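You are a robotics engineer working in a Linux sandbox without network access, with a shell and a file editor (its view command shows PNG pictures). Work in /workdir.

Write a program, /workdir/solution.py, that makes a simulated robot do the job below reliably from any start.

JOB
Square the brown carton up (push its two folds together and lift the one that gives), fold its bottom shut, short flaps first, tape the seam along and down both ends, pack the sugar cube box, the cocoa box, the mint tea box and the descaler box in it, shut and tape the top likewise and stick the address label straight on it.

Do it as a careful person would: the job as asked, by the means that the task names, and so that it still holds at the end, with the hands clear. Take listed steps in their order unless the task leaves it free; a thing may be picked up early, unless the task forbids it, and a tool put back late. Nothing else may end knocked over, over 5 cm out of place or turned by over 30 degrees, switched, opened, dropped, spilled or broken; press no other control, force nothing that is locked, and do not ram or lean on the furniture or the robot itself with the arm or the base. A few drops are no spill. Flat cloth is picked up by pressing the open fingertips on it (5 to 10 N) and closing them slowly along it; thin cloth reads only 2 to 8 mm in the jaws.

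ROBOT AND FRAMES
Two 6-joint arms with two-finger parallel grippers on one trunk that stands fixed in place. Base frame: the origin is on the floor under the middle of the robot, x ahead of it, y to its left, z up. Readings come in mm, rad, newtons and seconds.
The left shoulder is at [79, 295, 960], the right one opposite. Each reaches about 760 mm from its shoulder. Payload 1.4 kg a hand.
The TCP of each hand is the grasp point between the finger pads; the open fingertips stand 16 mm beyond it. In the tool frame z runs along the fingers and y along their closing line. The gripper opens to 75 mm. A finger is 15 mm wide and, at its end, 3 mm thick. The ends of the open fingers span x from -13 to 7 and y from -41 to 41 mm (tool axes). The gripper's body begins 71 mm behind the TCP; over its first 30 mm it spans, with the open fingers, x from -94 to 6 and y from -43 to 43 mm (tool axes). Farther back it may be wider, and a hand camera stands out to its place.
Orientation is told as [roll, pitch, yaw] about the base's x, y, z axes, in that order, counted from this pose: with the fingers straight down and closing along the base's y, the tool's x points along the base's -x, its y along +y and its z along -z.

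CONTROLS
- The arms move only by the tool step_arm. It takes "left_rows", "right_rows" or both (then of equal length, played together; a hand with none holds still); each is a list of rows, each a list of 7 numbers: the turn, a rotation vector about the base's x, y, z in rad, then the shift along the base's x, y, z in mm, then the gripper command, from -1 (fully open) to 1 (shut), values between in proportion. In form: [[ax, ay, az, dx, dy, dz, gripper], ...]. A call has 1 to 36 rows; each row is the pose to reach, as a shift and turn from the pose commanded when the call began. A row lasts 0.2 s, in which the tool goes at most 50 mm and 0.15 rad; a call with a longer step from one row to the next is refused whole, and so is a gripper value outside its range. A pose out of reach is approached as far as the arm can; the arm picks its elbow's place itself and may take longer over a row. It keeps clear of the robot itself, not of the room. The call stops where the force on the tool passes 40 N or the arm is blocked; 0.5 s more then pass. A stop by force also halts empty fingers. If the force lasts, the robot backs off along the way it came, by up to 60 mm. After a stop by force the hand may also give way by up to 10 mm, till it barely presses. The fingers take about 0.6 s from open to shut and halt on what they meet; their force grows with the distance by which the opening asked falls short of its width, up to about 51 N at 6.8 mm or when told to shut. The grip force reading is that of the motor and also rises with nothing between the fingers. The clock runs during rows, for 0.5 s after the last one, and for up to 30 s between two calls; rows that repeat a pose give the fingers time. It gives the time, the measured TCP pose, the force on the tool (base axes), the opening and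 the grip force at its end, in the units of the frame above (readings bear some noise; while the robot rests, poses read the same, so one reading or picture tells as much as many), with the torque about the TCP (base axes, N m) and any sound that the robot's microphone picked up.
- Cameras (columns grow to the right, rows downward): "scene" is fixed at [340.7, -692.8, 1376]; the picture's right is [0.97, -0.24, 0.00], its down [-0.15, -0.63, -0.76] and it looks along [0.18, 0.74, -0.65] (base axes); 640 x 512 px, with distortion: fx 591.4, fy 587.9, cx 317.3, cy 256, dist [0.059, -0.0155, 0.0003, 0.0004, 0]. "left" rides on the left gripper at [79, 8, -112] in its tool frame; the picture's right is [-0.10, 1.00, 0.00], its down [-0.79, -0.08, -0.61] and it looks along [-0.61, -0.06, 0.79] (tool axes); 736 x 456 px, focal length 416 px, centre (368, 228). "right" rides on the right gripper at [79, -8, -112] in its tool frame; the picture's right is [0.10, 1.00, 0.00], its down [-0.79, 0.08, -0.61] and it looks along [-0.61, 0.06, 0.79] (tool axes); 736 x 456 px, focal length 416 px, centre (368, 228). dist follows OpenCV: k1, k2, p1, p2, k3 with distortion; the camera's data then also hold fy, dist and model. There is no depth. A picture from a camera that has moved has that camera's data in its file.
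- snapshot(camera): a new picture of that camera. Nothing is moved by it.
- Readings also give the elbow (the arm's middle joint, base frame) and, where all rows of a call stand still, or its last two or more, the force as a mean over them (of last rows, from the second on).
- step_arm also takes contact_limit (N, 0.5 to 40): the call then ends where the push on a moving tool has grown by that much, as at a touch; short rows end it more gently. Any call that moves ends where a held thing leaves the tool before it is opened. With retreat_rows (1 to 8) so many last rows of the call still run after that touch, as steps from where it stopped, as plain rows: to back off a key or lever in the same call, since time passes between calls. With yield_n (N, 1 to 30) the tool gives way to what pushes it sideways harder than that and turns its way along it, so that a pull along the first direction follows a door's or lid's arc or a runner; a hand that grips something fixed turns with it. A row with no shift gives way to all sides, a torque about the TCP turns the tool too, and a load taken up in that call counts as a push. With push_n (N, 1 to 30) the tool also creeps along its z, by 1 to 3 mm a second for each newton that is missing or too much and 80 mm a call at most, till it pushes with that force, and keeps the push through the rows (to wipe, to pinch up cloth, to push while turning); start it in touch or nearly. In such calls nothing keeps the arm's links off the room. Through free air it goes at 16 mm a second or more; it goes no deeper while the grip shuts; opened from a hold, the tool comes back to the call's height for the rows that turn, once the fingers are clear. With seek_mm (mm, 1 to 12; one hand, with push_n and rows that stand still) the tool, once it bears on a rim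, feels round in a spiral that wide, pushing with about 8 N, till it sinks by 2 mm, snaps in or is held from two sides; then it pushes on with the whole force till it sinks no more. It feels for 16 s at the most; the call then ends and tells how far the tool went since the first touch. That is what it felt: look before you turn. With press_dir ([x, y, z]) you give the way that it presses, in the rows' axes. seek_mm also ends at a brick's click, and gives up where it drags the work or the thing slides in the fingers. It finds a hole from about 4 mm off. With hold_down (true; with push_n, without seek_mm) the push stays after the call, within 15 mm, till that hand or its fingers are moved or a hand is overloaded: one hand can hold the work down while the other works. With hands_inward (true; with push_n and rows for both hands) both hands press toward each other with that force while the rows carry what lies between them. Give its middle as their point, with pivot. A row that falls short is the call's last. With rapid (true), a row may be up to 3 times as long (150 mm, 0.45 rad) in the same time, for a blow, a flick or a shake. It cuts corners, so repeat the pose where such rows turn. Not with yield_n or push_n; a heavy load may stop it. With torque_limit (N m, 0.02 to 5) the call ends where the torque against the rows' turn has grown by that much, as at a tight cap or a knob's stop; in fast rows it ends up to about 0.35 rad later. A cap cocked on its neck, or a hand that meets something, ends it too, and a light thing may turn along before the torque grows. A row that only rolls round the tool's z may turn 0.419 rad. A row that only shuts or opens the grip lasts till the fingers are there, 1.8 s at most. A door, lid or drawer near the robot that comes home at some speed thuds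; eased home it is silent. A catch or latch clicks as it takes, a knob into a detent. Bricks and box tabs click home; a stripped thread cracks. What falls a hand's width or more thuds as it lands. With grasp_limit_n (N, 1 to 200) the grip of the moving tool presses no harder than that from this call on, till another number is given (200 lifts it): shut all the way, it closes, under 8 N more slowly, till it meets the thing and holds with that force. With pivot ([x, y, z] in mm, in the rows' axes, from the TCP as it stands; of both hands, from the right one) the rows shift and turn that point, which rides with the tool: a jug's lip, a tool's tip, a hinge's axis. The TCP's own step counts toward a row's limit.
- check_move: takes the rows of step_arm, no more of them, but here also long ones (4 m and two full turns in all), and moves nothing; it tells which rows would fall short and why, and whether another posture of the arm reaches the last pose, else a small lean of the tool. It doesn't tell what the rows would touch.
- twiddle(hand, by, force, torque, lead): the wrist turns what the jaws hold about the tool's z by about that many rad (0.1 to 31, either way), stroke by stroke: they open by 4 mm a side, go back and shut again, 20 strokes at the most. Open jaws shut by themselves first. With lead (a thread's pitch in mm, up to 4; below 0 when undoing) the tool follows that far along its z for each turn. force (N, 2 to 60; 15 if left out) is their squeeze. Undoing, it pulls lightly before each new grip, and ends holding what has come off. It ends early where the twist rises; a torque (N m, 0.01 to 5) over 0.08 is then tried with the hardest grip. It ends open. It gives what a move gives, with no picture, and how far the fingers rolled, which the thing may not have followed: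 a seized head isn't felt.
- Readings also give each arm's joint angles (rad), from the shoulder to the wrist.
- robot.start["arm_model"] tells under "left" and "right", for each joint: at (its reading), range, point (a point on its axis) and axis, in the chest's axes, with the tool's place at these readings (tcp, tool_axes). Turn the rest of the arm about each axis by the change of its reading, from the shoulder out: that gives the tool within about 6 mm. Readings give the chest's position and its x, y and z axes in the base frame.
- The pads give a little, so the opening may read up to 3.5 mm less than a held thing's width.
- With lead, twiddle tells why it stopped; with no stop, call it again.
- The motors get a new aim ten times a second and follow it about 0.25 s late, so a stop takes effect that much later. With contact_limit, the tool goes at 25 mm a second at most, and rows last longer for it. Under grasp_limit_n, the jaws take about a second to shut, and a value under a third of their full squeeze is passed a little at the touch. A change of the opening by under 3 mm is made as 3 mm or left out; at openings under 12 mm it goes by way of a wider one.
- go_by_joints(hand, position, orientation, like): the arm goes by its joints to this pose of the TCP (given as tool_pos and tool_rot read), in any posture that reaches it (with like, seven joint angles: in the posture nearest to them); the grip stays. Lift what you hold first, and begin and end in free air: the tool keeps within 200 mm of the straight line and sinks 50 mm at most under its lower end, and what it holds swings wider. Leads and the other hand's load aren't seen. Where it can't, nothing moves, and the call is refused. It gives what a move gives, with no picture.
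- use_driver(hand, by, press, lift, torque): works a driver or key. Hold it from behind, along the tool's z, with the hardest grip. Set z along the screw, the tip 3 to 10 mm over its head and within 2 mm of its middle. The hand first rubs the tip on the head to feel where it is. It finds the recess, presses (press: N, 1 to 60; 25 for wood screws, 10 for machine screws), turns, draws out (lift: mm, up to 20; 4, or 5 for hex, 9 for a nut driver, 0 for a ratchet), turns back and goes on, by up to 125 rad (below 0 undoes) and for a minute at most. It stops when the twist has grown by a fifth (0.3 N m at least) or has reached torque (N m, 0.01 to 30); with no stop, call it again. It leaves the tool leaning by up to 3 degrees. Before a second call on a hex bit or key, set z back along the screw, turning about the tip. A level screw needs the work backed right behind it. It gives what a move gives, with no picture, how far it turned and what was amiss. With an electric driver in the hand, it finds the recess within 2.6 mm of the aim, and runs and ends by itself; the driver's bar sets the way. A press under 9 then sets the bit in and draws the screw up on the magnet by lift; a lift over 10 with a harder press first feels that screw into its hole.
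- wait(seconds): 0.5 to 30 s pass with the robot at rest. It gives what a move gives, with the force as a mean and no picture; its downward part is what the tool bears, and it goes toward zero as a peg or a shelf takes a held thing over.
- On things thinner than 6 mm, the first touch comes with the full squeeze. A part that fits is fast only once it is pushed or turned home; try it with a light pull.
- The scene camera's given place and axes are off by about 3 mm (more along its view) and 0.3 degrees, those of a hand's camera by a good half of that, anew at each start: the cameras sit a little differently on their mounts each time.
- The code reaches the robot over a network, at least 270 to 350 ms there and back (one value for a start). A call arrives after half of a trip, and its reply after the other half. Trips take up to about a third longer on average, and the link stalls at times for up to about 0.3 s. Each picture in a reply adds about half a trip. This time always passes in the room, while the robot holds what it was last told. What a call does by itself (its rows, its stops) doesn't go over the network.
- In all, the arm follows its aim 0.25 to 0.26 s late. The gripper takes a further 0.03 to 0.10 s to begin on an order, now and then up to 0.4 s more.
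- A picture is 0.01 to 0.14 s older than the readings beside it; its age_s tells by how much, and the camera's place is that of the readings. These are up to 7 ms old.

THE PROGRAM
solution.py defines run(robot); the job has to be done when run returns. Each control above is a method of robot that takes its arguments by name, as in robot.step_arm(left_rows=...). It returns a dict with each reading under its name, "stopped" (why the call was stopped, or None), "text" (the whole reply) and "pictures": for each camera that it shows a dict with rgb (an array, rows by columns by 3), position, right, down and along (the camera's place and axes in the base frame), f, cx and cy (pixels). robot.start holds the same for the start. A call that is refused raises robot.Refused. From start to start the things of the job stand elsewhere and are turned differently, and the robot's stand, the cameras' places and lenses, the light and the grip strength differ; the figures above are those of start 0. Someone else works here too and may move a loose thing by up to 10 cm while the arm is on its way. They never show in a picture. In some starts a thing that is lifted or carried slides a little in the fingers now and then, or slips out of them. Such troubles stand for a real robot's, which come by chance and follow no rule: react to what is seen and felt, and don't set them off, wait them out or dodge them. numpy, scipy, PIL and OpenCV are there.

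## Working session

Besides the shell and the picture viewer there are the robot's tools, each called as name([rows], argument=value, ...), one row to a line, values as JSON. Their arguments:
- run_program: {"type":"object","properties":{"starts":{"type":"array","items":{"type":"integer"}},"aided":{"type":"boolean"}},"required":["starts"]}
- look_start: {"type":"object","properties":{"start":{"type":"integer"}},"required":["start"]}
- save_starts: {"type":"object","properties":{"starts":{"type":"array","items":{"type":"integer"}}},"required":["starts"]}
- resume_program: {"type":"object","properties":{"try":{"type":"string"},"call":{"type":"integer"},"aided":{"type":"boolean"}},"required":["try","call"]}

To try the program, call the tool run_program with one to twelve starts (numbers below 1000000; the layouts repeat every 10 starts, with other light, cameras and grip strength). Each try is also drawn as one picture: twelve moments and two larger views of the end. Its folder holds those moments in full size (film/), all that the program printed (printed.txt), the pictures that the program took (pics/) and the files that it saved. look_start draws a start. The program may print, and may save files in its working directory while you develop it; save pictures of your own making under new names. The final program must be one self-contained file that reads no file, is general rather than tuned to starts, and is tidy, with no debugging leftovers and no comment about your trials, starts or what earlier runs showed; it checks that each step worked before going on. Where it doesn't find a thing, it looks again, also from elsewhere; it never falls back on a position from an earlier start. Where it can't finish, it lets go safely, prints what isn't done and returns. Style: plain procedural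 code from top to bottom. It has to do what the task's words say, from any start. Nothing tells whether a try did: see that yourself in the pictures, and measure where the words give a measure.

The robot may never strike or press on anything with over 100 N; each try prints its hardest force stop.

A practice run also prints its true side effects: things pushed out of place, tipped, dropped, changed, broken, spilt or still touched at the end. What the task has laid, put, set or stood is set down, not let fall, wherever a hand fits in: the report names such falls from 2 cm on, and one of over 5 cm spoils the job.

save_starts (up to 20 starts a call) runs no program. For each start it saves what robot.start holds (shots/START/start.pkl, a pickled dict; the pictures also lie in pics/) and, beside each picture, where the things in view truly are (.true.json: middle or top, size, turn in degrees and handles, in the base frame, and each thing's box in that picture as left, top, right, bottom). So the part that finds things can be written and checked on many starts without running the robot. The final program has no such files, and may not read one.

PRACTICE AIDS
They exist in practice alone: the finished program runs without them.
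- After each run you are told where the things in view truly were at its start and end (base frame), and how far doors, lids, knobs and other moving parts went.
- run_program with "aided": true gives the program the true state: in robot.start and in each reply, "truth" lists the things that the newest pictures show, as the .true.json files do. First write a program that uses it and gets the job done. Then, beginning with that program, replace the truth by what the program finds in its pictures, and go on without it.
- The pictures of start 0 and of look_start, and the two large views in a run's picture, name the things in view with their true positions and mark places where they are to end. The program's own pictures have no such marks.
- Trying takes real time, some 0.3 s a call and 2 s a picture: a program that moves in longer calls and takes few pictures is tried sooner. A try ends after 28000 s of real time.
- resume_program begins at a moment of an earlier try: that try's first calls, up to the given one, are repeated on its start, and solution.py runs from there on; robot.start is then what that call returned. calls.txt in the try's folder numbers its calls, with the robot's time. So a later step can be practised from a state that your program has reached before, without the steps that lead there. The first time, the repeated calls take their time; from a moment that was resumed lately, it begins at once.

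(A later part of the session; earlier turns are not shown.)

```bash
cd /workdir && sed -n 1,330p steps.py
```

```text
#### Choosing places and postures
def best(options,ratings):
    """The first of the options whose ratings all reach 1, or else the one whose worst rating is highest."""
    top,choice=-np.inf,None
    for option in options:
        worst=1.; DEV.k=0
        for rating in ratings(option):
            DEV.k+=1
            if rating<worst: DEV.w=DEV.k
            worst=min(worst,rating)
            if worst<top+0.04: break
        else: top,choice=worst,option; DEV.at=vars(DEV).get('w')
        if top>0.95: break
    log('  best of rated %.2f'%top,'@%s'%DEV.at,ratings.__qualname__)
    return choice
def surroundings(*spared):
    """Points of all the things but the carton."""
    return cloud([part for name in G.things if name not in spared for part in solids(name)],15)
def reachable(h,*poses):
    margin=room(h,*poses); return margin/0.12 if margin>0.02 else margin-9
def fitness(h,w,poses,points):
    """Ratings of how far a hand in these poses is within reach, and how far from the points and the table."""
    for M in poses:
        yield reachable(h,M); yield min(hand_gaps(M,w,points).min(),hand_height(M,w)+4)/12
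def spaced(slabs,points,gap=15): return(slab_gap(points,[s])/gap for s in slabs)
def places(x,y,z,headings):
    """Frames for the carton's middle round a place, the nearest first; the headings of its length are in degrees."""
    grid=product(range(-75,76,15),range(-90,91,15),range(len(headings)))
    for dx,dy,k in sorted(grid,key=lambda at: np.hypot(at[0],at[1])+12*at[2]):
        if x+dx>G.table_front+60: yield pose([x+dx,y+dy,z],Rz(rad(headings[k]-90)))
def ways(stages):
    """Each hand's list of poses, from stages that each give the poses of both."""
    stages=list(stages); return {h:[stage[h] for stage in stages] for h in SIDE}
def expect(*states):
    """Note what may become of the carton in this step."""
    G.outcomes=list(states)
def hold(h,name,grasp,balls):
    """Note that a hand has a thing, with this pose in the thing's frame."""
    G.held[h]=SimpleNamespace(name=name,grasp=grasp,source=G.things.pop(name)); G.load[h]=np.c_[ap(inv(grasp),balls[:,:3]),balls[:,3]]; G.sought=None
def release(h):
    G.held[h]=None; G.load[h]=np.zeros((0,4)); G.weight[h]=(0,None)
def lay(h,place):
    """Set down on the table what a hand holds."""
    name=G.held[h].name; P=place@G.held[h].grasp
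    travel(**{h:shift(P,EZ*45)}); move(12,**{h:shift(P,EZ*20)}); settle(h); move(5,**{h:shift(P,EZ*3)})
    release(h); G.things[name]=place; move(4,hold=2,**{h:P}); grip(h,min(75,width(h)+28),grasp_limit_n=200); move(15,**{h:toward(h,P,EZ*70)})
def review(*states):
    """Get the hands out of the way and see what has become of the carton."""
    before,G.carton=G.carton,states[0]; park(); G.carton=before; see_carton(*states)

#### Squaring the carton up
def pin_pose(C,y,z): return tip(ap(C,[30,y,z]),facing(azimuth(C[:3,1])-0.3,0.85,-PI/2))
def bend_pose(C,skew,lean,force=0.):
    """The right hand on the raised fold or, once that is upright, on the wall under it."""
    low=np.clip((PI/2-skew)/0.3,0,1); along=np.array([np.cos(skew),0,np.sin(skew)]); normal=np.cross(EY,along)
    place=[105,-15,CARD]+(along*150+[6,0,-20])*low+(along*128+normal*6)*(1-low)
    return press('right',tip(ap(C,place),Rz(azimuth(C[:3,1]))@Rx(0.1)@Ry(-lean)@DOWN),C[:3,:3]@normal*-force)
def square_place():
    """Where the carton can be opened, bent over and picked up, as a frame of its front wall."""
    points=surroundings()
    def ratings(M):
        C=M@pose([0,0,0],Rz(-PI/2))
        yield from fitness('left',0,[pin_pose(C,*at) for at in((-165,55),(-135,14),(-112,3))],points); yield reachable('left',press('left',pin_pose(C,-112,3),-EZ*9))
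        yield from fitness('right',0,[shift(bend_pose(C,rad(31),0.4),C[:3,0]*15)],points)
        for skew in(31,90,138): yield from spaced(panels(carton(C,rad(skew),np.zeros(8))),points)
        for h in SIDE: yield from fitness(h,36,[clamp_pose(h,shift(M,EZ*78),0,GRAB[False],20)],points)
    return best(places(495,-35,TABLE,[90,82,98]),ratings)@pose([0,0,0],Rz(-PI/2))
# The edge of the shut fingertips that meets a fold of the flat carton.
LEADING={h:np.array([-3,-3.3*SIDE[h],16]) for h in SIDE}
# The hands slant, so that only that edge touches.
FOLD_TILT={'left':0.5,'right':0.35}
def fold_pose(h,C,u,z,lean,inward=0.,down=0.):
    """A hand with that edge at (u, z) in the frame of the front wall."""
    M=tip(ap(C,[u,0,z]),C[:3,:3]@Rz(PI/2)@Rx(-SIDE[h]*FOLD_TILT[h])@Ry(-lean)@DOWN,LEADING[h])
    return press(h,M,C[:3,0]*inward*SIDE[h]-EZ*down,LEADING[h])
def fold_lean(h,points,*stages):
    """How far a hand best leans its fingers in these poses at a fold, and how well that will do."""
    def ratings(lean):
        for *at,force in stages:
            yield reachable(h,fold_pose(h,*at,lean,force))/1.2; yield (hand_gaps(fold_pose(h,*at,lean),0,points).min()+4)/10
    lean=best(np.arange(0,0.8,0.05),ratings); return lean,min(ratings(lean))
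def take_folds(goal,force,rise,*last):
    """Set the fingertips against both folds of the flat carton, which is to go to a goal where the right hand has these last poses.

    The left hand rests on the table and the right one is raised by rise.
    Returns a function for the poses of both hands on that way, and the height of the right hand's tip.
    """
    points=surroundings(); C=G.carton.frame
    def leans(C,goal):
        yield fold_lean('left',points,(C,-113,90,0),(C,-112,3,0),(C,-105,3,force),(goal,-107,3,12),(goal,-135,60,0))
        yield fold_lean('right',points,(C,263,90,0),(C,262,2,0),(C,254,35,0),(C,255,9,force)); yield fold_lean('right',points,*[(goal,*at) for at in last])
    offset=best([pose(EY*y) for y in(0,-12,12,-24,24,-34,34)],lambda offset: (rating for _,rating in leans(C@offset,goal@offset)))
    C,goal=C@offset,goal@offset; left,early,late=(lean for lean,_ in leans(C,goal))
    def beside(gap,low,high): return {'left':fold_pose('left',C,-105-gap,low,left),'right':fold_pose('right',C,255+gap,high,early)}
    def found(h): return ap(inv(C)@here(h),LEADING[h])[2]
    travel({'left':0,'right':0},**beside(8,90,90)); confirm_carton(); move(15,**beside(8,15,14)); settle('left','right')
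    move(4,hold=1,**beside(7,10*left-15,10*early-10)); low=found('left'); wanted=high=found('right')+rise; log('  table',low,high,left,early)
    def both(gone,u,z,inward,down=0.):
        frame=blend(C,goal,gone); weight=2+inward/5*(gone==0)
        return {'left':fold_pose('left',frame,-105,low,left,inward+2*(gone>0),weight),'right':fold_pose('right',frame,u,z,early+(late-early)*gone,inward,down)}
    move(4,left=fold_pose('left',C,-112,low,left,0,3),right=fold_pose('right',C,262,high,early)); settle('right')
    for _ in range(4):
        move(4,hold=1,**both(0,255,high,3)); off=found('right')-wanted; log('  contact',off)
        if abs(off)<(0.9 if rise>6 else 3): break
        move(4,hold=1,**ways(both(0,u,z,0) for u,z in((255,high),(263,high),(263,high-off)))); high-=off
    move(6,hold=1,**both(0,255,high,6)); check_folds(344); return both,high
def check_folds(least):
    """The distance between the fingertips, which tells whether they still have the folds between them."""
    span=norm(ap(here('left'),TIP)-ap(here('right'),TIP)); log('  folds',span); require(span>least,'the fingers missed the folds'); return span
def leave_folds(goal):
    out=goal[:3,0]*15
    move(15,left=[toward('left',G.aim['left'],d) for d in(EZ*3-out,EZ*100-out*1.6)],right=[toward('right',G.aim['right'],out+EZ*z) for z in(5,90)])
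def skid(M,N):
    """Slide the flat carton between the fingertips."""
    goal=placed(N).frame; both,high=take_folds(goal,6,4,(255,9,6),(268,90,0))
    move(8,0.04,1,**ways(both(t,255,high,4) for t in np.linspace(0.1,1,10))); move(8,**both(1,255,high,0)); leave_folds(goal)
def open_folds():
    """Push the two folds together, lift the one that gives, and take the opening carton to its place."""
    if G.carton.skew>rad(22): return
    goal=square_place(); points=surroundings(); force=19; G.carton=flat(G.carton.frame)
    def pushable(M,clear=True):
        C=placed(M).frame
        for h,u,z in(('left',-105,3),('right',255,9)):
            lean,rating=fold_lean(h,points,(C,u-8*SIDE[h],90,0),(C,u,z,20))
            yield 7-6*flex(h,fold_pose(h,C,u,z,lean),C[:3,0]*20,LEADING[h])[1] if rating>-9 else 0
            if clear: yield rating; yield from spaced(panels(placed(M)),points,8)
    # The arms push hardest across their own length.
    if min(pushable(middle(),False))<0.6: slide(best(places(*middle()[:3,3],[90,82,74]),pushable))
    expect(*[carton(frame,rad(31),np.zeros(8)) for frame in(goal,G.carton.frame)])
    # The carton only gives where the right hand meets the upper of its two layers.
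    both,high=take_folds(goal,force,(8.7,9.7,7.7)[G.tries%3],(115,145,5),(200,150,0))
    def lifted(lift,force): return both(0,255-lift**2/500,high+lift,force,force*lift/360)
    def opened(skew,force,gone,under):
        at=np.array([107+150*np.cos(rad(skew)),1+150*np.sin(rad(skew))-under]); return both(gone,*at,*force*unit(at+[105,0]))
    move(12,hold=1,**lifted(0,force)); span=check_folds(328); move(5,hold=1,**lifted(42,force)); check_folds(322)
    move(10,**ways([opened(25,10,0,4),opened(35,7,0,5)]))
    if check_folds(315)>span+4:
        move(8,**ways(lifted(*at) for at in((42,6),(0,5),(0,0)))); leave_folds(G.carton.frame); raise Trouble('the carton stayed flat')
    for stage in((45,6,.3,6),(55,6,1,7),(70,5,1,10),(84,5,1,14)): move(10,**opened(*stage))
    move(12,**ways(opened(skew,force,1,under) for skew,force,under in((65,2,10),(50,1,8),(38,0,6),(32,0,3)))); leave_folds(goal)
    review(*G.outcomes,G.carton,flat(goal)); require(G.carton.skew>rad(22),'the carton has fallen flat again')
def overbend():
    """Pin the carton by a flap and hold it bent well past square, so that it springs back to square."""
    open_folds(); C,skew=G.carton.frame,G.carton.skew
    if skew>rad(83): return
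    expect(carton(C,PI/2,np.zeros(8))); skews=np.linspace(skew,rad(142 if skew<rad(60) else 148),10)
    lean=best(np.arange(0.1,0.9,0.05),lambda lean: (reachable('right',bend_pose(C,a,lean)) for a in skews))
    first=shift(bend_pose(C,skew,lean),C[:3,0]*15); pins=[pin_pose(C,*at) for at in((-165,55),(-135,14),(-112,8),(-112,3))]
    travel({'left':0,'right':0},left=pins[0],right=shift(first,EZ*60)); confirm_carton()
    move(12,left=pins[1],right=first); settle('left'); move(6,left=pins[2:]); move(12,hold=2,left=press('left',pins[3],-EZ*9))
    way=[bend_pose(C,a,lean,min(4,(a-skew)*5)) for a in skews]
    move(10,hold=1,right=way[:5]); move(10,hold=2,right=way[5:]); wait(20)
    back=[bend_pose(C,a,lean) for a in np.linspace(skews[-1],rad(70),7)]
    move(12,right=back+[shift(back[-1],C[:3,0]*20+EZ*60)]); move(12,left=pins[2::-1])
    review(*G.outcomes,G.carton); require(abs(G.carton.skew-PI/2)<rad(8) or G.carton.skew>PI/2,'the carton is not square')

#### Moving the carton
def shove_point(h): return np.array([0,SIDE[h]*108,8 if middle()[2,3]>TABLE+65 else 28])
def shove_pose(h,M,posture,force=0.,off=0.):
    normal=M[:3,1]*SIDE[h]; R=facing(azimuth(-normal)+posture[0],posture[1])
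    return press(h,touch(ap(M,shove_point(h))+normal*off,normal,R),-normal*force)
def shove_postures(h,M,N):
    """Heading and tilt with which a hand presses on an end wall of the carton, at M and at N. Its fingertips only grip aslant."""
    points=surroundings(); walls=ap(inv(middle()),cloud(panels(G.carton),10)); walls=walls[norm(walls-shove_point(h),axis=1)>30]
    def ratings(A,posture):
        yield (abs(posture[0])-0.5)/0.2
        yield from fitness(h,0,[shove_pose(h,A,posture,off=off) for off in(25,0)],points); yield reachable(h,shove_pose(h,A,posture,7))
        yield hand_gaps(inv(A)@shove_pose(h,A,posture),0,walls).min()/6
    options=[np.array(posture) for posture in product(np.outer([1,-1],np.arange(0.6,1.3,0.1)).ravel()*SIDE[h],np.arange(0.45,1.2,0.12))]
    def liking(posture): return abs(posture[0])/2-posture[1]-np.sign(posture[0])*SIDE[h]
    last=best(sorted(options,key=liking),lambda posture: ratings(N,posture))
    def on_the_way(first): return(rating for t in(0,0.25,0.5,0.75) for rating in ratings(blend(M,N,t),first*(1-t)+last*t))
    return best(sorted(options,key=liking),on_the_way),last
def shove(M,N):
    """Slide the carton between the two hands."""
    ends={h:shove_postures(h,M,N) for h in SIDE}
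    def both(*stages): return {h:[shove_pose(h,blend(M,N,t),ends[h][0]*(1-t)+ends[h][1]*t,*how) for t,*how in stages] for h in SIDE}
    travel({'left':0,'right':0},**{h:way[0] for h,way in both((0,0,25)).items()}); confirm_carton()
    move(12,**both((0,0,8))); settle('left','right'); move(5,hold=1,**both((0,),(0,7)))
    move(8,hold=1,**both(*[(t,7) for t in np.linspace(0.1,1,10)])); move(8,**both((1,),(1,0,25)))
def drag(M,N):
    """Slide the open carton by its near long flap."""
    def at(A,R,back=0.): return A@pose([-76.6,0,100],R)@pose([0,0,-back])
    points=surroundings(); walls=cloud(np.delete(panels(G.carton),4+upper_flaps(G.carton)[0],0))
    postures=[('left',facing(-PI/2,tilt)) for tilt in(0.8,0.7,0.6,0.9)]+[('right',facing(s*PI/2,tilt)) for tilt in(0.1,0.3,-0.2,0.5,-0.4) for s in(1,-1)]
    def ratings(posture):
        h,R=posture; yield from fitness(h,50,(at(A,R,back) for A in(N,M) for back in(70,0)),points); yield hand_gaps(at(M,R),50,walls).min()/8
    h,R=best(sorted(postures,key=lambda posture: posture[0],reverse=bool(G.tries%2)),ratings); log('  drag',h)
    park(OTHER[h]); travel({h:50},**{h:at(M,R,70)}); confirm_carton()
    move(12,**{h:at(M,R,58)}); settle(h); move(10,**{h:at(M,R)}); settle(h); pinch_card(h)
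    pull=unit(N[:3,3]-M[:3,3]+1e-6)*(3.2-0.65*len(set(BOXES)&set(G.things)))
    move(6,0.04,1,**{h:[press(h,at(blend(M,N,t),R),pull) for t in np.linspace(0.1,1,10)]}); move(6,hold=1,**{h:at(N,R)})
    grip(h,30); move(12,**{h:at(N,R,70)})
def slide(N,slack=1.):
    """Slide the carton to a place."""
    for within in np.array([1,1.3,1.6])*slack:
        M=middle(); N=shift(N,EZ*(M[2,3]-N[2,3]))
        if alike(M,N,12*within,0.09*within): return
        expect(placed(blend(M,N,0.5)),placed(N))
        if G.carton.skew<rad(22): log('  skid',M[:2,3],N[:2,3],np.degrees([azimuth(M[:3,1]),azimuth(N[:3,1])])); skid(M,N)
        elif M[2,3]<TABLE+65 and abs(G.carton.flaps[upper_flaps(G.carton)[0]])<0.25: drag(M,N)
        else: shove(M,N)
        review(placed(N))
    require(alike(middle(),N,25,0.17),'the carton does not slide to its place')
def station(options,ratings):
    """Slide the carton to the best of these places, unless it will do where it is."""
    present=min(ratings(middle()))
    if present>0.7: return
    place=best(options,ratings)
    if min(ratings(place))>present+0.15: slide(place)
    if min(ratings(middle()))<min(0,min(ratings(place))-0.3): slide(place,0.4)
# Where the hands clamp the end walls: to turn the carton on to its flaps, and to lay it down again.
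GRAB={False:(-22,46),True:(-62,15)}
def clamp_pose(h,M,turned,grab,out=0.,force=0.):
    """An open hand flat on an end wall of the carton, which has been turned over by so much."""
    s=SIDE[h]; angle=rad(100); lean=np.arcsin(min(np.sin(rad(24)),0.215/-np.cos(angle+turned)))
    R=M[:3,:3]@Ry(angle-PI)@Rx(-s*(PI/2-lean))@Rz(s*PI/2)@DOWN
    return press(h,tip(ap(M,[grab[0],s*(108+out),grab[1]]),R,NAIL),-M[:3,1]*s*force)
def tumble_way(M,N):
    """The carton's frames and turns as it is lifted at M, turned a quarter away from the robot, and set down at N."""
    way=[]
    for t in np.linspace(0,1,21):
        A=blend(M,N@pose([0,0,0],Ry(PI/2)),t); A[2,3]=TABLE+24+(M[2,3]-TABLE)*np.cos(t*PI/2)+(N[2,3]-TABLE)*np.sin(t*PI/2); way.append((A,t*PI/2))
    return way+[(shift(way[-1][0],-EZ*26),PI/2)]
def tumble(to_lie):
    """Turn the carton over by a quarter between the hands: from lying on to its top flaps, or from there to lying."""
    if lying(G.carton)==to_lie: return
    grab=GRAB[to_lie]; points=surroundings()
    def holdable(M):
        yield from spaced(panels(placed(M)),points,6)
        for h in SIDE: yield from fitness(h,36,[clamp_pose(h,M,0,grab,20),clamp_pose(h,M,0,grab,0,9)],points)
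        yield 1-max(0,abs(azimuth(M[:3,0]))-0.4)*3
    station(places(500,-30,middle()[2,3],[90]),holdable); M=middle()
    def ratings(N):
        end=N@pose([0,0,0],Ry(PI/2)); yield from spaced(panels(placed(end)),points)
        for h in SIDE: yield from fitness(h,36,[clamp_pose(h,end,PI/2,grab,14)],points)
        for h in SIDE: yield from fitness(h,36,(clamp_pose(h,*at,grab,0,9) for at in tumble_way(M,N)[:2:-3]),points)
    way=tumble_way(M,best(places(*((480,-20,828) if to_lie else(435,-20,877)),[90]),ratings)); expect(placed(shift(way[-1][0],EZ*2)))
    def both(way,*how): return {h:[clamp_pose(h,*at,grab,*how) for at in way] for h in SIDE}
    travel({'left':36,'right':36},**{h:clamp_pose(h,M,0,grab,20) for h in SIDE}); confirm_carton()
    move(15,**both([(M,0)],8)); settle('left','right'); move(4,**both([(M,0)])); move(8,hold=2,**both([(M,0)],0,9))
    span=norm(ap(here('left'),NAIL)-ap(here('right'),NAIL)); log('  clamp',span); require(abs(span-216)<22,'the hands do not hold the carton')
    move(10,**both(way[:-1],0,9)); move(4,hold=2,**both(way[-1:],0,9)); move(8,**both(way[-1:])); move(8,**both([way[-1],way[-2]],14))
    review(*G.outcomes,G.carton); require(lying(G.carton)==to_lie,'the carton has not turned over')
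def stand_pose(M,N,t,back=0.):
    """The left hand on the upper long flap of the carton, on its way from lying at M to standing at N."""
    A=blend(M,N@pose([0,0,0],Ry(PI/2)),t); A[2,3]=TABLE+53.7*np.sin(t*PI/2)+78.2*np.cos(t*PI/2)
    return A@pose([-114,-20,76.6],facing(-0.58,PI/2,-PI/2))@pose([0,0,-back])
def stand_fitness(M,N,points):
    yield from fitness('left',36,(stand_pose(M,N,*at) for at in((0,60),(0,),(1,55),(1,),(.25,),(.5,),(.75,))),points)
    yield from spaced([*panels(placed(M)),*panels(placed(N@pose([0,0,0],Ry(PI/2))))],points)
def stand_up():
    """Pull the lying carton up by a flap on to its taped bottom."""
    if not lying(G.carton): return
    points=surroundings(); goal=best(*pack_places(placed(shift(middle(),-EZ*24.5)@pose([0,0,0],Ry(PI/2)))))
    slide(best(places(500,-50,828,[118,124,112]),lambda M: stand_fitness(M,pose([*goal[:2,3],803.7],M[:3,:3]),points))); M=middle()
    halfway=[pose([*place[:2,3],803.7],blend(goal,M,t)[:3,:3]) for place in(goal,*places(440,-50,0,[90])) for t in(0,0.5,1)]
    N=best(halfway[:120],lambda N: stand_fitness(M,N,points)); expect(placed(N@pose([0,0,0],Ry(PI/2))))
    travel({'left':36},left=stand_pose(M,N,0,60)); confirm_carton()
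    move(12,left=stand_pose(M,N,0,45)); settle('left'); move(10,left=stand_pose(M,N,0)); settle('left'); pinch_card('left')
    move(10,0.06,1,left=[press('left',stand_pose(M,N,t),EZ*0.6*(1-t)) for t in np.linspace(0,1,13)])
    move(5,hold=1,left=press('left',G.aim['left'],-EZ*0.5)); grip('left',24); move(12,left=stand_pose(M,N,1,55))
    review(*G.outcomes,G.carton); require(not lying(G.carton),'the carton has not stood up')
def pinch_card(h):
    grip(h,0); require(1<width(h)<6,'the fingers did not get the flap')

#### Folding the flaps
def short_flap_pose(h,M,R,angle,force=0.,off=0.,radius=60,face=1):
    """A shut hand on the outer (face 1) or inner (-1) face of an upper short flap that stands at this angle."""
    s=SIDE[h]; along=np.array([0,-s*np.sin(angle),np.cos(angle)]); normal=M[:3,:3]@[0,s*np.cos(angle),np.sin(angle)]*face
    return press(h,touch(ap(M,[0,s*106.6,47]+along*radius)+normal*(1.6+off),normal,M[:3,:3]@R),-normal*force)
def splay_pose(h,M,lean,out,force=0.,off=0.,radius=64):
    R=facing(-PI/2,lean) if h=='left' else Rx(np.interp(out,[0,1,2],[-0.12,0,0.3]))@facing(0,lean)
    return short_flap_pose(h,M,R,-out,force,off,radius,-1)
# How far each short flap is bent outward; it springs back to six tenths of that.
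SPLAY={'left':rad(120),'right':rad(88)}
def splay_fitness(h,M,lean,points): return fitness(h,0,(splay_pose(h,M,lean,*at) for at in((0,0,16,100),(0.5,3),(1.2,4),(SPLAY[h],4.5))),points)
def splay():
    """Bend the short top flaps outward, out of the way of the hand that packs."""
    flaps=upper_flaps(G.carton)[2:]; rest=-0.6*np.array(list(SPLAY.values()))
    if all(G.carton.flaps[flaps]<rest+0.3): return
    station(*pack_places(G.carton)); M=middle(); points=surroundings()
    lean={h:best(np.arange(0.25,0.9,0.05),lambda lean: splay_fitness(h,M,lean,points)) for h in SIDE}
    start=dict(zip(SIDE,np.clip(-G.carton.flaps[flaps],0,1))); expect(folded(flaps,rest))
    def both(*stages): return {h:[splay_pose(h,M,lean[h],max(start[h],part*SPLAY[h]),*how) for part,*how in stages] for h in SIDE}
    travel({'left':0,'right':0},**{h:way[0] for h,way in both((0,0,16,100)).items()}); confirm_carton(); settle('left','right')
    move(10,**both((0,0,14),(0,0,4))); outs={h:np.clip(rad(range(0,121,10)),start[h],SPLAY[h]) for h in SIDE}
    move(10,hold=1,**{h:[splay_pose(h,M,lean[h],out,np.interp(out,[0,0.5,2.1],[0,3.2,4.8])) for out in outs[h]] for h in SIDE}); wait(5)
    move(10,**both((0.83,2.8),(0.71,1.2),(0.58,),(0.5,0,25))); move(15,**{h:toward(h,G.aim[h],EZ*50) for h in SIDE})
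    review(*G.outcomes); require(all(G.carton.flaps[flaps]<rest+0.35),'a short flap still stands up')
def fold_postures(h,M,keys):
    """Heading and tilt of a hand at each of these angles of its short flap, clear of the long flaps."""
    points=surroundings(); long=cloud(panels(G.carton)[4+upper_flaps(G.carton)[:2]],8); chosen=[]
    options=[np.array(posture) for posture in product(np.arange(0,2.35,0.1),np.arange(0.15,1.1,0.1))]
    for angle in keys[::-1]:
        usual=[1.3,np.interp(angle,[-1.5,0,1.2,2.3,2.65],[0.9,1.05,0.8,0.75,0.3])]; later=chosen[0] if chosen else(angle,np.array(usual))
        def ratings(posture):
            for t in(0,0.5):
                between=posture*(1-t)+later[1]*t if chosen else posture; a=angle*(1-t)+later[0]*t; R=facing(-SIDE[h]*between[0],between[1])
                P=short_flap_pose(h,M,R,a,0,0,102 if a==keys[0] else 60); yield from fitness(h,0,[P],points)
                yield reachable(h,short_flap_pose(h,M,R,a,(max(4.5,2*a+0.3)-keys[0])*(a>=0))); yield hand_gaps(P,0,long).min()/9
        chosen.insert(0,(angle,best(sorted(options,key=lambda posture: norm(posture-usual)+norm(posture-later[1])/2),ratings)))
    log('  postures',h,[p for _,p in chosen])
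    return np.array([posture for _,posture in chosen]).T
def fold_short(farthest):
    """Press both short flaps in past level and hold them there, so that they stay down."""
    M=middle(); flaps=upper_flaps(G.carton)[2:]; splayed=dict(zip(SIDE,np.maximum(-G.carton.flaps[flaps],0))); rest=farthest*0.62
    keys={h:[-splayed[h]-0.33,0,0.7,1.4,farthest] for h in SIDE}; postures={h:fold_postures(h,M,keys[h]) for h in SIDE}; expect(folded(flaps,rest))
    def at(h,angle,*how):
        heading,tilt=(np.interp(angle,keys[h],values) for values in postures[h])
        return short_flap_pose(h,M,facing(-SIDE[h]*heading,tilt),angle,*how)
    travel({'left':0,'right':0},**{h:at(h,keys[h][0],0,0,102) for h in SIDE}); confirm_carton(); settle('left','right')
    move(10,**{h:[at(h,keys[h][0]*(1-t),2*t*splayed[h],0,max(80-66*t,58-3*G.tries)) for t in np.linspace(0,1,7)] for h in SIDE})
    move(10,**{h:[at(h,rad(a),min(4,a/10+3*splayed[h])) for a in range(0,61,10)] for h in SIDE})
    move(10,hold=2,**{h:[at(h,a,0.5+a*2+splayed[h],0,np.interp(a,[1.2,2,2.3,2.6],[60,55,55,60])) for a in np.linspace(rad(70),farthest,9)] for h in SIDE}); wait(30)
    log('  short',[ap(inv(M)@here(h),TIP) for h in SIDE])
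    move(10,**{h:[at(h,*stage) for stage in((farthest-0.26,3.5,0,55),(farthest-0.52,2,0,55),(rest,0,0,55),(rest,0,15,50))] for h in SIDE})
    move(12,**{h:toward(h,G.aim[h],EZ*70+M[:3,1]*SIDE[h]*20) for h in SIDE})
    review(*G.outcomes); require(G.carton.flaps[flaps].min()>rad(55),'a short flap has not stayed down')
def roll_pose(M,side,angle,back=0.,force=0.):
    """The left hand on the end of the far (side 1) or near (-1) long flap."""
    P=M@pose([side*(76.6-52*np.sin(angle)),94,50.5+52*np.cos(angle)],Ry(-side*angle)@facing(-PI/2,rad(72)))
    return press('left',P@pose([0,0,-back]),-EZ*force)
def keep_pose(M,z,force=0.): return press('right',tip(ap(M,[-24,0,z]),M[:3,:3]@facing(0,0.4),NAIL),-EZ*force)
def fold_long(side):
    """Roll a long flap down over the short ones; it springs back to about halfway."""
    flaps=upper_flaps(G.carton); flap=flaps[(side+1)//2]
    if G.carton.flaps[flap]>rad(30): return
    place_for_taping(); M=middle(); start=G.carton.flaps[flap]
```

```bash
cd /workdir && sed -n 330,555p steps.py
```

```text
    place_for_taping(); M=middle(); start=G.carton.flaps[flap]
    expect(folded(flap,rad(43))); springy=side>0 and G.carton.flaps[flaps[2:]].min()<rad(88)
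    travel({'left':40},left=roll_pose(M,side,start,50))
    if springy: travel({'right':75},right=keep_pose(M,90))
    confirm_carton()
    if springy: move(10,right=keep_pose(M,70)); settle('right'); move(6,hold=1,right=[keep_pose(M,48),keep_pose(M,36,2)])
    move(12,left=roll_pose(M,side,start,36)); settle('left'); move(10,left=roll_pose(M,side,start)); settle('left'); pinch_card('left')
    move(8,0.07,2,left=[roll_pose(M,side,a,0,3) for a in np.linspace(start+0.05,rad(78),9)]); wait(3)
    move(8,0.06,1,left=[roll_pose(M,side,rad(a),0,force) for a,force in((66,1.5),(56,0.7),(47,0))])
    grip('left',16); move(10,left=[roll_pose(M,side,rad(47),42),shift(roll_pose(M,side,rad(47),60),EZ*15)])
    if springy: move(12,right=[keep_pose(M,55),shift(keep_pose(M,140),-M[:3,0]*25)])
    review(*G.outcomes); require(G.carton.flaps[flap]>rad(25),'a long flap has not stayed down')

#### Taping
# The hand's pose in the gun's frame: for taping, and turned about for carrying it.
TAPE_GRASP=pose([-190,32.5,-7],DOWN@Rz(PI))
def carry_grasp(tilt=35): return pose([-190-tilt*0.186,32.5,-7],Ry(-rad(tilt))@DOWN)
def take_gun(grasp):
    inspect('tape gun','right',[-165,45,0],330)
    P=G.things['tape gun']@grasp; travel({'right':50},right=shift(P,EZ*70))
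    move(15,right=shift(P,EZ*12)); settle('right'); move(5,right=P); settle('right'); grip('right',0)
    require(17<width('right')<27,'the fingers did not get the handle')
    hold('right','tape gun',grasp,GUN_BALLS); G.weight['right']=(4.5,ap(inv(grasp),[-125,50,0])); move(8,right=shift(P,EZ*40))
def gun_fitness(place,grasps,points): return fitness('right',50,(shift(place@grasp,EZ*z) for grasp in grasps for z in(0,70)),points)
def carry_gun(place):
    """Take the gun to a place, by a grasp that is within reach at both ends."""
    points=surroundings('tape gun'); grasps=[carry_grasp(tilt) for tilt in(35,20,50,5)]+[TAPE_GRASP]
    def ratings(grasp): return(2*rating for A in(G.things['tape gun'],place) for rating in gun_fitness(A,[grasp],points))
    take_gun(best(grasps,ratings)); lay('right',place)
def turn_gun():
    """Lay the gun so that it can be taken for taping."""
    home=G.homes['tape gun']; points=surroundings('tape gun'); others=np.r_[points,cloud(panels(G.carton))]
    if min(gun_fitness(G.things['tape gun'],[TAPE_GRASP],points))>0.5: return
    options=sorted(product(range(0,-101,-20),[-25],rad(range(20,81,6))),key=lambda x: 60*x[2]-x[0])
    def ratings(place):
        yield from gun_fitness(place,(TAPE_GRASP,carry_grasp()),points); yield from spaced(ap(place,GUN_SOLIDS),others,50)
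    carry_gun(best((slid(home,*x,HUB) for x in options),ratings))
def return_gun():
    home=G.homes['tape gun']
    if alike(G.things['tape gun'],home,15,0.1): return
    carry_gun(home); park(); find('tape gun')
    require(alike(G.things['tape gun'],home,25,0.17),'the tape gun is not back in its place')
def gun_pose(M,y,z,lean):
    """The gun with its roller at (y, z) over the carton's seam and its handle leaning toward the left end."""
    x=-EZ*np.cos(lean)-EY*np.sin(lean); up=EZ*np.sin(lean)-EY*np.cos(lean)
    return M@pose([0,y,z],np.c_[x,up,np.cross(x,up)])
def roller_pose(M,grasp,y,z,lean,force=(0,0)): return press('right',gun_pose(M,y,z,lean)@grasp,M[:3,:3]@np.r_[0,force],inv(grasp)[:3,3])
def straddle_pose(M,y,z,force=0.): return press('left',tip(ap(M,[0,y,z]),M[:3,:3]@facing(-PI/2,0.55),NAIL),-EZ*force)
def aside_pose(M): return toward('left',tip(ap(M,[100,30,100]),facing(-PI/2,1.1)),M[:3,0]*40)
def steady_pose(M,z,force=0.): return press('left',tip(ap(M,[45,-25,z]),facing(-1.6,1.28)),-EZ*force)
def steady(M):
    """Bear down on the carton: harder while it is empty, and less hard where the arm counts that as being blocked."""
    for force in np.array([1,0.8,0.6])*(12 if M[2,3]>TABLE+100 else 8):
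        try: move(8,hold=1,left=[steady_pose(M,58),steady_pose(M,58,force)]); return
        except Trouble: continue
def gun_gap(P,guns):
    """Least distance from the left arm, with its hand at P, to the gun in any of these poses."""
    if room('left',P)<0: return -99.
    arm=links('left',angles('left',P)); centres=np.concatenate([ap(gun,GUN_BALLS[:,:3]) for gun in guns])
    return (cdist(arm[:,:3],centres)-arm[:,3:]-np.tile(GUN_BALLS[:,3],len(guns))).min()
GUN_LEAN=rad(57)
def place_for_taping():
    """Bring the carton to where the long flaps can be rolled down and the seam taped."""
    points=surroundings(); others=surroundings('tape gun'); on_flaps=middle()[2,3]>TABLE+100
    def ratings(M):
        yield reachable('right',roller_pose(M,TAPE_GRASP,121,1,GUN_LEAN,(-5,0)))*3
        yield reachable('left',steady_pose(M,58,12)); yield (gun_gap(steady_pose(M,58),[gun_pose(M,y,58,GUN_LEAN) for y in(92,123)])+8)/22
        if on_flaps: yield max(reachable('right',shove_pose('right',M,(-1.2,tilt),7),shove_pose('right',M,(-1.2,tilt),0,25)) for tilt in(0.7,0.9,1.15))
        guns=[gun_pose(M,*at) for at in((-150,16,0),(-119,6,0),(-100,64,0),(92,64,GUN_LEAN),(121,1,GUN_LEAN),(139,1,rad(30)))]
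        yield from fitness('right',22,[P@TAPE_GRASP for P in guns]+[keep_pose(M,90)],others)
        yield from fitness('left',40,[steady_pose(M,52),aside_pose(M),straddle_pose(M,45,118),straddle_pose(M,45,52,13)],points)
        yield from fitness('left',40,(roll_pose(M,side,a,back) for side in(1,-1) for a,back in((0,50),(0,0),(rad(78),0),(rad(47),60))),points)
        yield from spaced(panels(placed(M)),points); yield from spaced([part for P in guns for part in ap(P,GUN_SOLIDS)],others,12)
    station(places(505,-100,middle()[2,3],[140,145,135,150,130]),ratings)
def sight_gun():
    """The grasp by which the right hand truly holds the gun, from where the left camera sees the tape over its roller."""
    grasp=G.held['right'].grasp; p=snap('left'); p['open']=arm_shadow(p,'left',joints('left'))==0; p=without(p,panels(G.carton))
    across=np.arange(-60,61); pixels=project(p,ap(here('right')@inv(grasp),[[(x,-10,z) for z in across] for x in range(-60,1,4)]))
    profile=(lookup(p['open'],pixels)*(lookup(coloured(p,'tape'),pixels)-0.5)).mean(0); score=np.convolve(profile,np.ones(49),'same')
    log('  gun aside',across[score.argmax()],'score %.1f'%score.max())
    return shift(grasp,-EZ*(across[score.argmax()] if score.max()>5 else 4))
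def straddle(M):
    """Hold both long flaps down with the left hand, one under each finger."""
    move(10,left=straddle_pose(M,45,100)); settle('left')
    for z,force,opening in((88,1,66),(78,4,60),(68,7,52),(60,9,44),(54,11,38),(52,13,34)): move(8,openings={'left':opening},left=straddle_pose(M,45,z,force))
    held=ap(inv(M)@here('left'),NAIL); log('  straddle',held); require(held[2]<60,'the long flaps do not go down')
    see_carton(*G.outcomes,retreat=False)
def run_gun():
    """Hold the long flaps down, run the gun up one end, along the seam and down the other end, and cut."""
    M=middle(); grasp=G.held['right'].grasp; push=5; down=8; tail=6; line=steer=0.
    def roller(*at): return roller_pose(shift(M,M[:3,0]*(line+steer)),grasp,*at)
    def found(): return ap(inv(M)@here('right'),inv(grasp)[:3,3])
    def roll(stride,*stages):
        """Take the roller through these stages, steer it back toward its line, and tell where it has got to."""
        nonlocal steer
        move(stride,0.04,1,right=[roller(*at) for at in stages]); steer=np.clip(steer+0.6*(line-found()[0]),-15,15); log('  roll',found(),round(steer))
        return found()[1:]
    def round_edge(start,lean,depth):
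        """Feel the roller on round an edge until it is this deep under the face that it leaves, whose angle from upright is start."""
        def normal(a): return np.array([np.sin(a),np.cos(a)])
        place=first=found()[1:]; lead=6
        for _ in range(18):
            sunk=(first-place)@normal(start)
            if sunk>depth: return place
            a=start+np.arccos(np.clip(1-(sunk-1)/17,0,1)); onward=normal(a+PI/2)
            before,place=place,roll(8,(*(place+lead*onward),lean,0.5*onward-3.5*normal(min(a+0.3*(sunk>3),start+PI/2))))
            lead=lead+4 if(place-before)@onward<2.5 else 6
        raise Trouble('the roller does not go round an edge')
    expect(folded(upper_flaps(G.carton),SHUT))
    travel({'left':68},right=toward('right',roller(-140,60,0),EZ*45),left=straddle_pose(M,45,118)); grasp=sight_gun()
    move(15,right=[roller(-150,z,0) for z in(60,tail+10)]); confirm_carton(); straddle(M); M=middle(); listen()
    # The tape rips off its roll as long as it is being laid, and snaps where it parts.
    for line,force in((0,push),(0,6.5),(11,6),(-11,6)):
        steer=0.; move(10,right=roller(-128,tail,0)); settle('right',point=inv(grasp)[:3,3])
        roll(4,(-119,tail,0),*[(-119,tail,0,(force,0))]*2); log('  touch',found())
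        if 'rip' in listen(): break
    else: raise Trouble('the tape does not catch on the carton')
    roll(4,(-119,42,0,(push,0))); top=round_edge(-PI/2,0,20)[1]; sounds=[listen()]
    for y in(-70,-40,-10): roll(5,(y,top,0,(0,-down)))
    # The tape now holds the flaps. The left hand makes way, and steadies the carton from behind the gun.
    move(10,left=[straddle_pose(M,45,50,4),straddle_pose(M,45,52),straddle_pose(M,60,85)]); travel({'left':0},left=aside_pose(M))
    for part in np.linspace(0,1,13)[1:].reshape(3,4): roll(5,*[(95*t-10,top,GUN_LEAN*t,(0,-down)) for t in part])
    roll(5,(92,top,GUN_LEAN,(0,-push))); move(12,left=[steady_pose(M,z) for z in(90,64)]); settle('left'); steady(M)
    round_edge(0,GUN_LEAN,4); sounds.append(listen()); log('  far')
    roll(5,(122,35,GUN_LEAN)); aim=14; y,z=roll(4,(119,31,GUN_LEAN,(-push,0)),(119,aim,GUN_LEAN,(-push,0)))
    for _ in range(3):
        if z<tail+2: break
        aim-=min(z-tail,9); y,z=roll(4,(119,aim,GUN_LEAN,(-push,0)))
    log('  down',y,z)
    for lean in rad([50,43,36,29,22]):
        if 'snap' not in G.heard: roll(4,(y+max(0,rad(42)-lean)*26,z,lean,(-3,0)))
    sounds.append(listen().partition('snap')[0]); log('  sounds',sounds)
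    G.taped=all(sound.count('rip')>=least and 'snap' not in sound for sound,least in zip(sounds,(1,6,2)))
    move(6,right=roller(y+18,z,rad(30))); move(12,left=[steady_pose(M,z) for z in(58,85)]); park('left'); move(12,right=roller(y+25,z+90,rad(30)))
def tape():
    """Tape the seam at the upper end of the carton, and see that the tape lies on it."""
    if not G.taped:
        turn_gun(); place_for_taping(); take_gun(TAPE_GRASP); run_gun(); lay('right',G.held['right'].source)
    review(folded(upper_flaps(G.carton),SHUT)); scene=snap('scene'); whole,G.taped=G.taped,False
    seam=[share(scene,'tape',[ap(middle(),block((-12,y,52),(12,y+15,52.2)))]) for y in range(-97,90,15)]; log('  seam',np.array(seam))
    require(whole,'the tape did not run off in one piece'); require(min(seam)>0.3,'the tape does not cover the seam')

#### Packing
# For each box: its place in the carton, and the tilt of the hand that brings it.
SLOTS={'sugar cube box':(-31,48,0.06),'cocoa box':(31,48,0.06),'mint tea box':(31,-48,0.41),'descaler box':(-31,-48,0.41)}
def box_grasp(name):
    _,y,tilt=SLOTS[name]; return pose([6*np.sign(y),0,G.sizes[name][2]/2-3],facing(0,tilt))
def stow_pose(M,name,x,y,z,lean=0.):
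    """The hand with a box whose lowest edge is at height z over (x, y) of the carton, leaning away from the long wall."""
    size=G.sizes[name]; pitch=max(0,np.interp(z,[-15,15,70],[0,0.2,0.4])-SLOTS[name][2])
    return M@pose([x,y,z+size[2]/2+size[1]/2*abs(np.sin(lean))],Rz(-PI/2)@Rx(lean)@Ry(-pitch))@box_grasp(name)
def stow_way(name):
    x,y,_=SLOTS[name]; lean=0.24*np.sign(x)
    return [(0,110,108),(0,0.6*y,70),(0.9*x,y,15,lean),(x,y,-12,lean),(x,y,-48,lean)]
def pack_places(c):
    """Places for the standing carton c, rated by whether all slots are within reach and its splayed flaps leave the boxes free."""
    points=surroundings(); c=folded(upper_flaps(c)[2:],[-0.6*SPLAY[h] for h in SIDE],c)
    picks=[shift(G.things[name]@box_grasp(name),EZ*z) for name in BOXES if name in G.things for z in(0,50)]
    def ratings(M):
        yield from fitness('left',60,(stow_pose(M,name,*at) for name in BOXES for at in stow_way(name)[::2]),points)
        walls=panels(placed(M,c)); yield from spaced(walls,points); walls=cloud(walls,20)
        for P in picks: yield hand_gaps(P,75,walls).min()/12
        for h in SIDE: yield max(min(splay_fitness(h,M,lean,points)) for lean in(0.3,0.55,0.8))
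    return places(425,-40,803.7,[118,126,134,142,150,156]),ratings
def grasp_fitness(name,P,points): return fitness('left',G.sizes[name][1]+16,(P@pose([0,0,-back]) for back in(0,25,50)),points)
def take_box(name,grasp):
    """Take a box by its long sides and lift it."""
    size=G.sizes[name]; above=pose([0,0,42/grasp[2,2]])
    travel({'left':75},left=G.things[name]@grasp@above); settle('left'); spot(name,'left'); P=G.things[name]@grasp
    move(10,openings={'left':size[1]+18},left=P@pose([0,0,-28])); settle('left'); move(8,left=P); settle('left',within=2.5); grip('left',0,grasp_limit_n=25)
    require(abs(width('left')-size[1])<5,f'the fingers did not get the {name}')
    hold('left',name,grasp,np.array([(u*(size[0]/2-20),v*8,0,26) for u in(-1,0,1) for v in(-1,1)]))
    move(12,left=[shift(P,EZ*8),shift(P@pose([0,0,-42]),EZ*8)])
def free_box(name):
    """Where the hand has no room to take a box as its slot needs it, bring it back to where it first stood."""
    place=G.things[name]; home=G.homes[name]; others=surroundings(name); points=surroundings(); M=middle()
    if alike(place,home,15,0.2) or min(grasp_fitness(name,place@box_grasp(name),np.r_[others,cloud(panels(G.carton))]))>0.3: return
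    ways=sorted(product(np.arange(-0.3,0.8,0.15),(0,PI),range(-30,31,15)),key=lambda way: abs(way[0]-0.15)+way[1]+abs(way[2])/60)
    grasps=[pose([along,0,G.sizes[name][2]/2-3],facing(heading,tilt)) for tilt,heading,along in ways]
    grasp=best(grasps,lambda grasp: (rating for A in(place,home) for rating in grasp_fitness(name,A@grasp,others)))
    def aside(N):
        walls=panels(placed(N)); yield from spaced(walls,points,10)
        yield min(hand_gaps(place@grasp@pose([0,0,-back]),75,cloud(walls,20)).min() for back in(0,50))/15
    station(places(M[0,3]+20,M[1,3]-40,M[2,3],np.degrees(azimuth(M[:3,1]))+np.array([0,12,-12])),aside)
    take_box(name,grasp); lay('left',home)
def pack(name):
    """Set a box down in its slot."""
    if name not in G.things: return
    free_box(name); station(*pack_places(G.carton)); take_box(name,box_grasp(name)); size=G.sizes[name]; M=middle(); way=stow_way(name); x,y,_,lean=way[-1]
    travel(left=stow_pose(M,name,*way[0])); confirm_carton()
    move(12,left=[stow_pose(M,name,*at) for at in way[1:3]]); settle('left'); move(6,left=[stow_pose(M,name,*at) for at in way[3:]])
    P=G.aim['left']; move(5,hold=1,left=press('left',P,-EZ*1.2)); high=here('left')[2,3]-P[2,3]; log('  stowed',high)
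    require(high<12,f'the {name} does not go down into the carton')
    release('left'); grip('left',size[1]+9,grasp_limit_n=200)
    move(12,left=[stow_pose(M,name,*at) for at in((x,y,-15,lean),(0.8*x,y,10,lean),way[1],(0,90,85))])
    log('  in slot',share(snap('left'),BOXES[name][0],[ap(M@pose([x,y,size[2]/2-47],Rz(PI/2)),block(-size/2,size/2))]))

#### The label
LABEL_GRASP=tip([-43,0,0],facing(0,rad(70),-PI/2))
def label_pose(M,height,force=0.):
    """The left hand with the label's free end on the carton's top and its held end this high."""
    y=np.sqrt(100**2-min(height-3,52)**2)-57
    return press('left',M@tip([-37,y,52.1+height],facing(-PI/2,rad(70),-PI/2)),-EZ*force)
def dab_pose(M,x,y,height,force=0.): return press('right',tip(ap(M,[x,y,52.1+height]),M[:3,:3]@facing(0.4,0.6),NAIL),-EZ*force)
def peel_label():
    """Peel the label off its feeder by the end that stands out."""
    inspect('label','left',[0,0,0],240); B=G.things['label']; P=B@LABEL_GRASP
    travel({'left':26},left=shift(P,-B[:3,0]*45)); settle('left'); move(8,left=P); settle('left'); grip('left',0)
    move(5,hold=1,left=[shift(P,EZ*up-B[:3,0]*back) for back,up in((15,0),(40,3),(70,8),(100,20),(110,60))])
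    left=share(snap('scene'),'white',[ap(B,LABEL)]); log('  label left',left); snap('left')
    require(left<0.4,'the label has stayed on its feeder')
    hold('left','label',LABEL_GRASP,np.array([[0,0,0,45.],[40,0,-10,45]])); G.things['feeder']=B
def stick_label():
    """Lay the label along the carton's top and press it on."""
    require(G.held['left'],'the label has been lost'); M=middle()
    travel(left=label_pose(M,100)); confirm_carton()
    move(8,left=label_pose(M,68)); settle('left'); move(4,hold=1,left=[label_pose(M,height) for height in(52,40,25,12,5)])
    settle('left'); move(4,hold=1,left=label_pose(M,4,1))
    travel({'right':30},right=dab_pose(M,-37,-20,35)); move(8,right=dab_pose(M,-37,-20,10)); settle('right')
    move(6,hold=1,right=[dab_pose(M,-37,-20,0,force) for force in(0,6)])
    release('left'); grip('left',8); move(4,hold=1,left=shift(label_pose(M,4),M[:3,1]*45+EZ*4)); move(12,left=shift(label_pose(M,4),M[:3,1]*70+EZ*50)); park('left')
    for y in(-45,0,20,45):
        move(10,right=[G.aim['right']]+[dab_pose(M,-37,y,10)]); move(6,hold=1,right=[dab_pose(M,-37,y,0,force) for force in(0,6)])
    move(10,right=[dab_pose(M,-37,45,height) for height in(0,40)]); review(G.carton)
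    on=share(snap('scene'),'white',[ap(middle()@pose([-37,0,52.1],Rz(PI/2)),LABEL)]); log('  label on',on)
    require(on>0.4,'the label is not on the carton')
```

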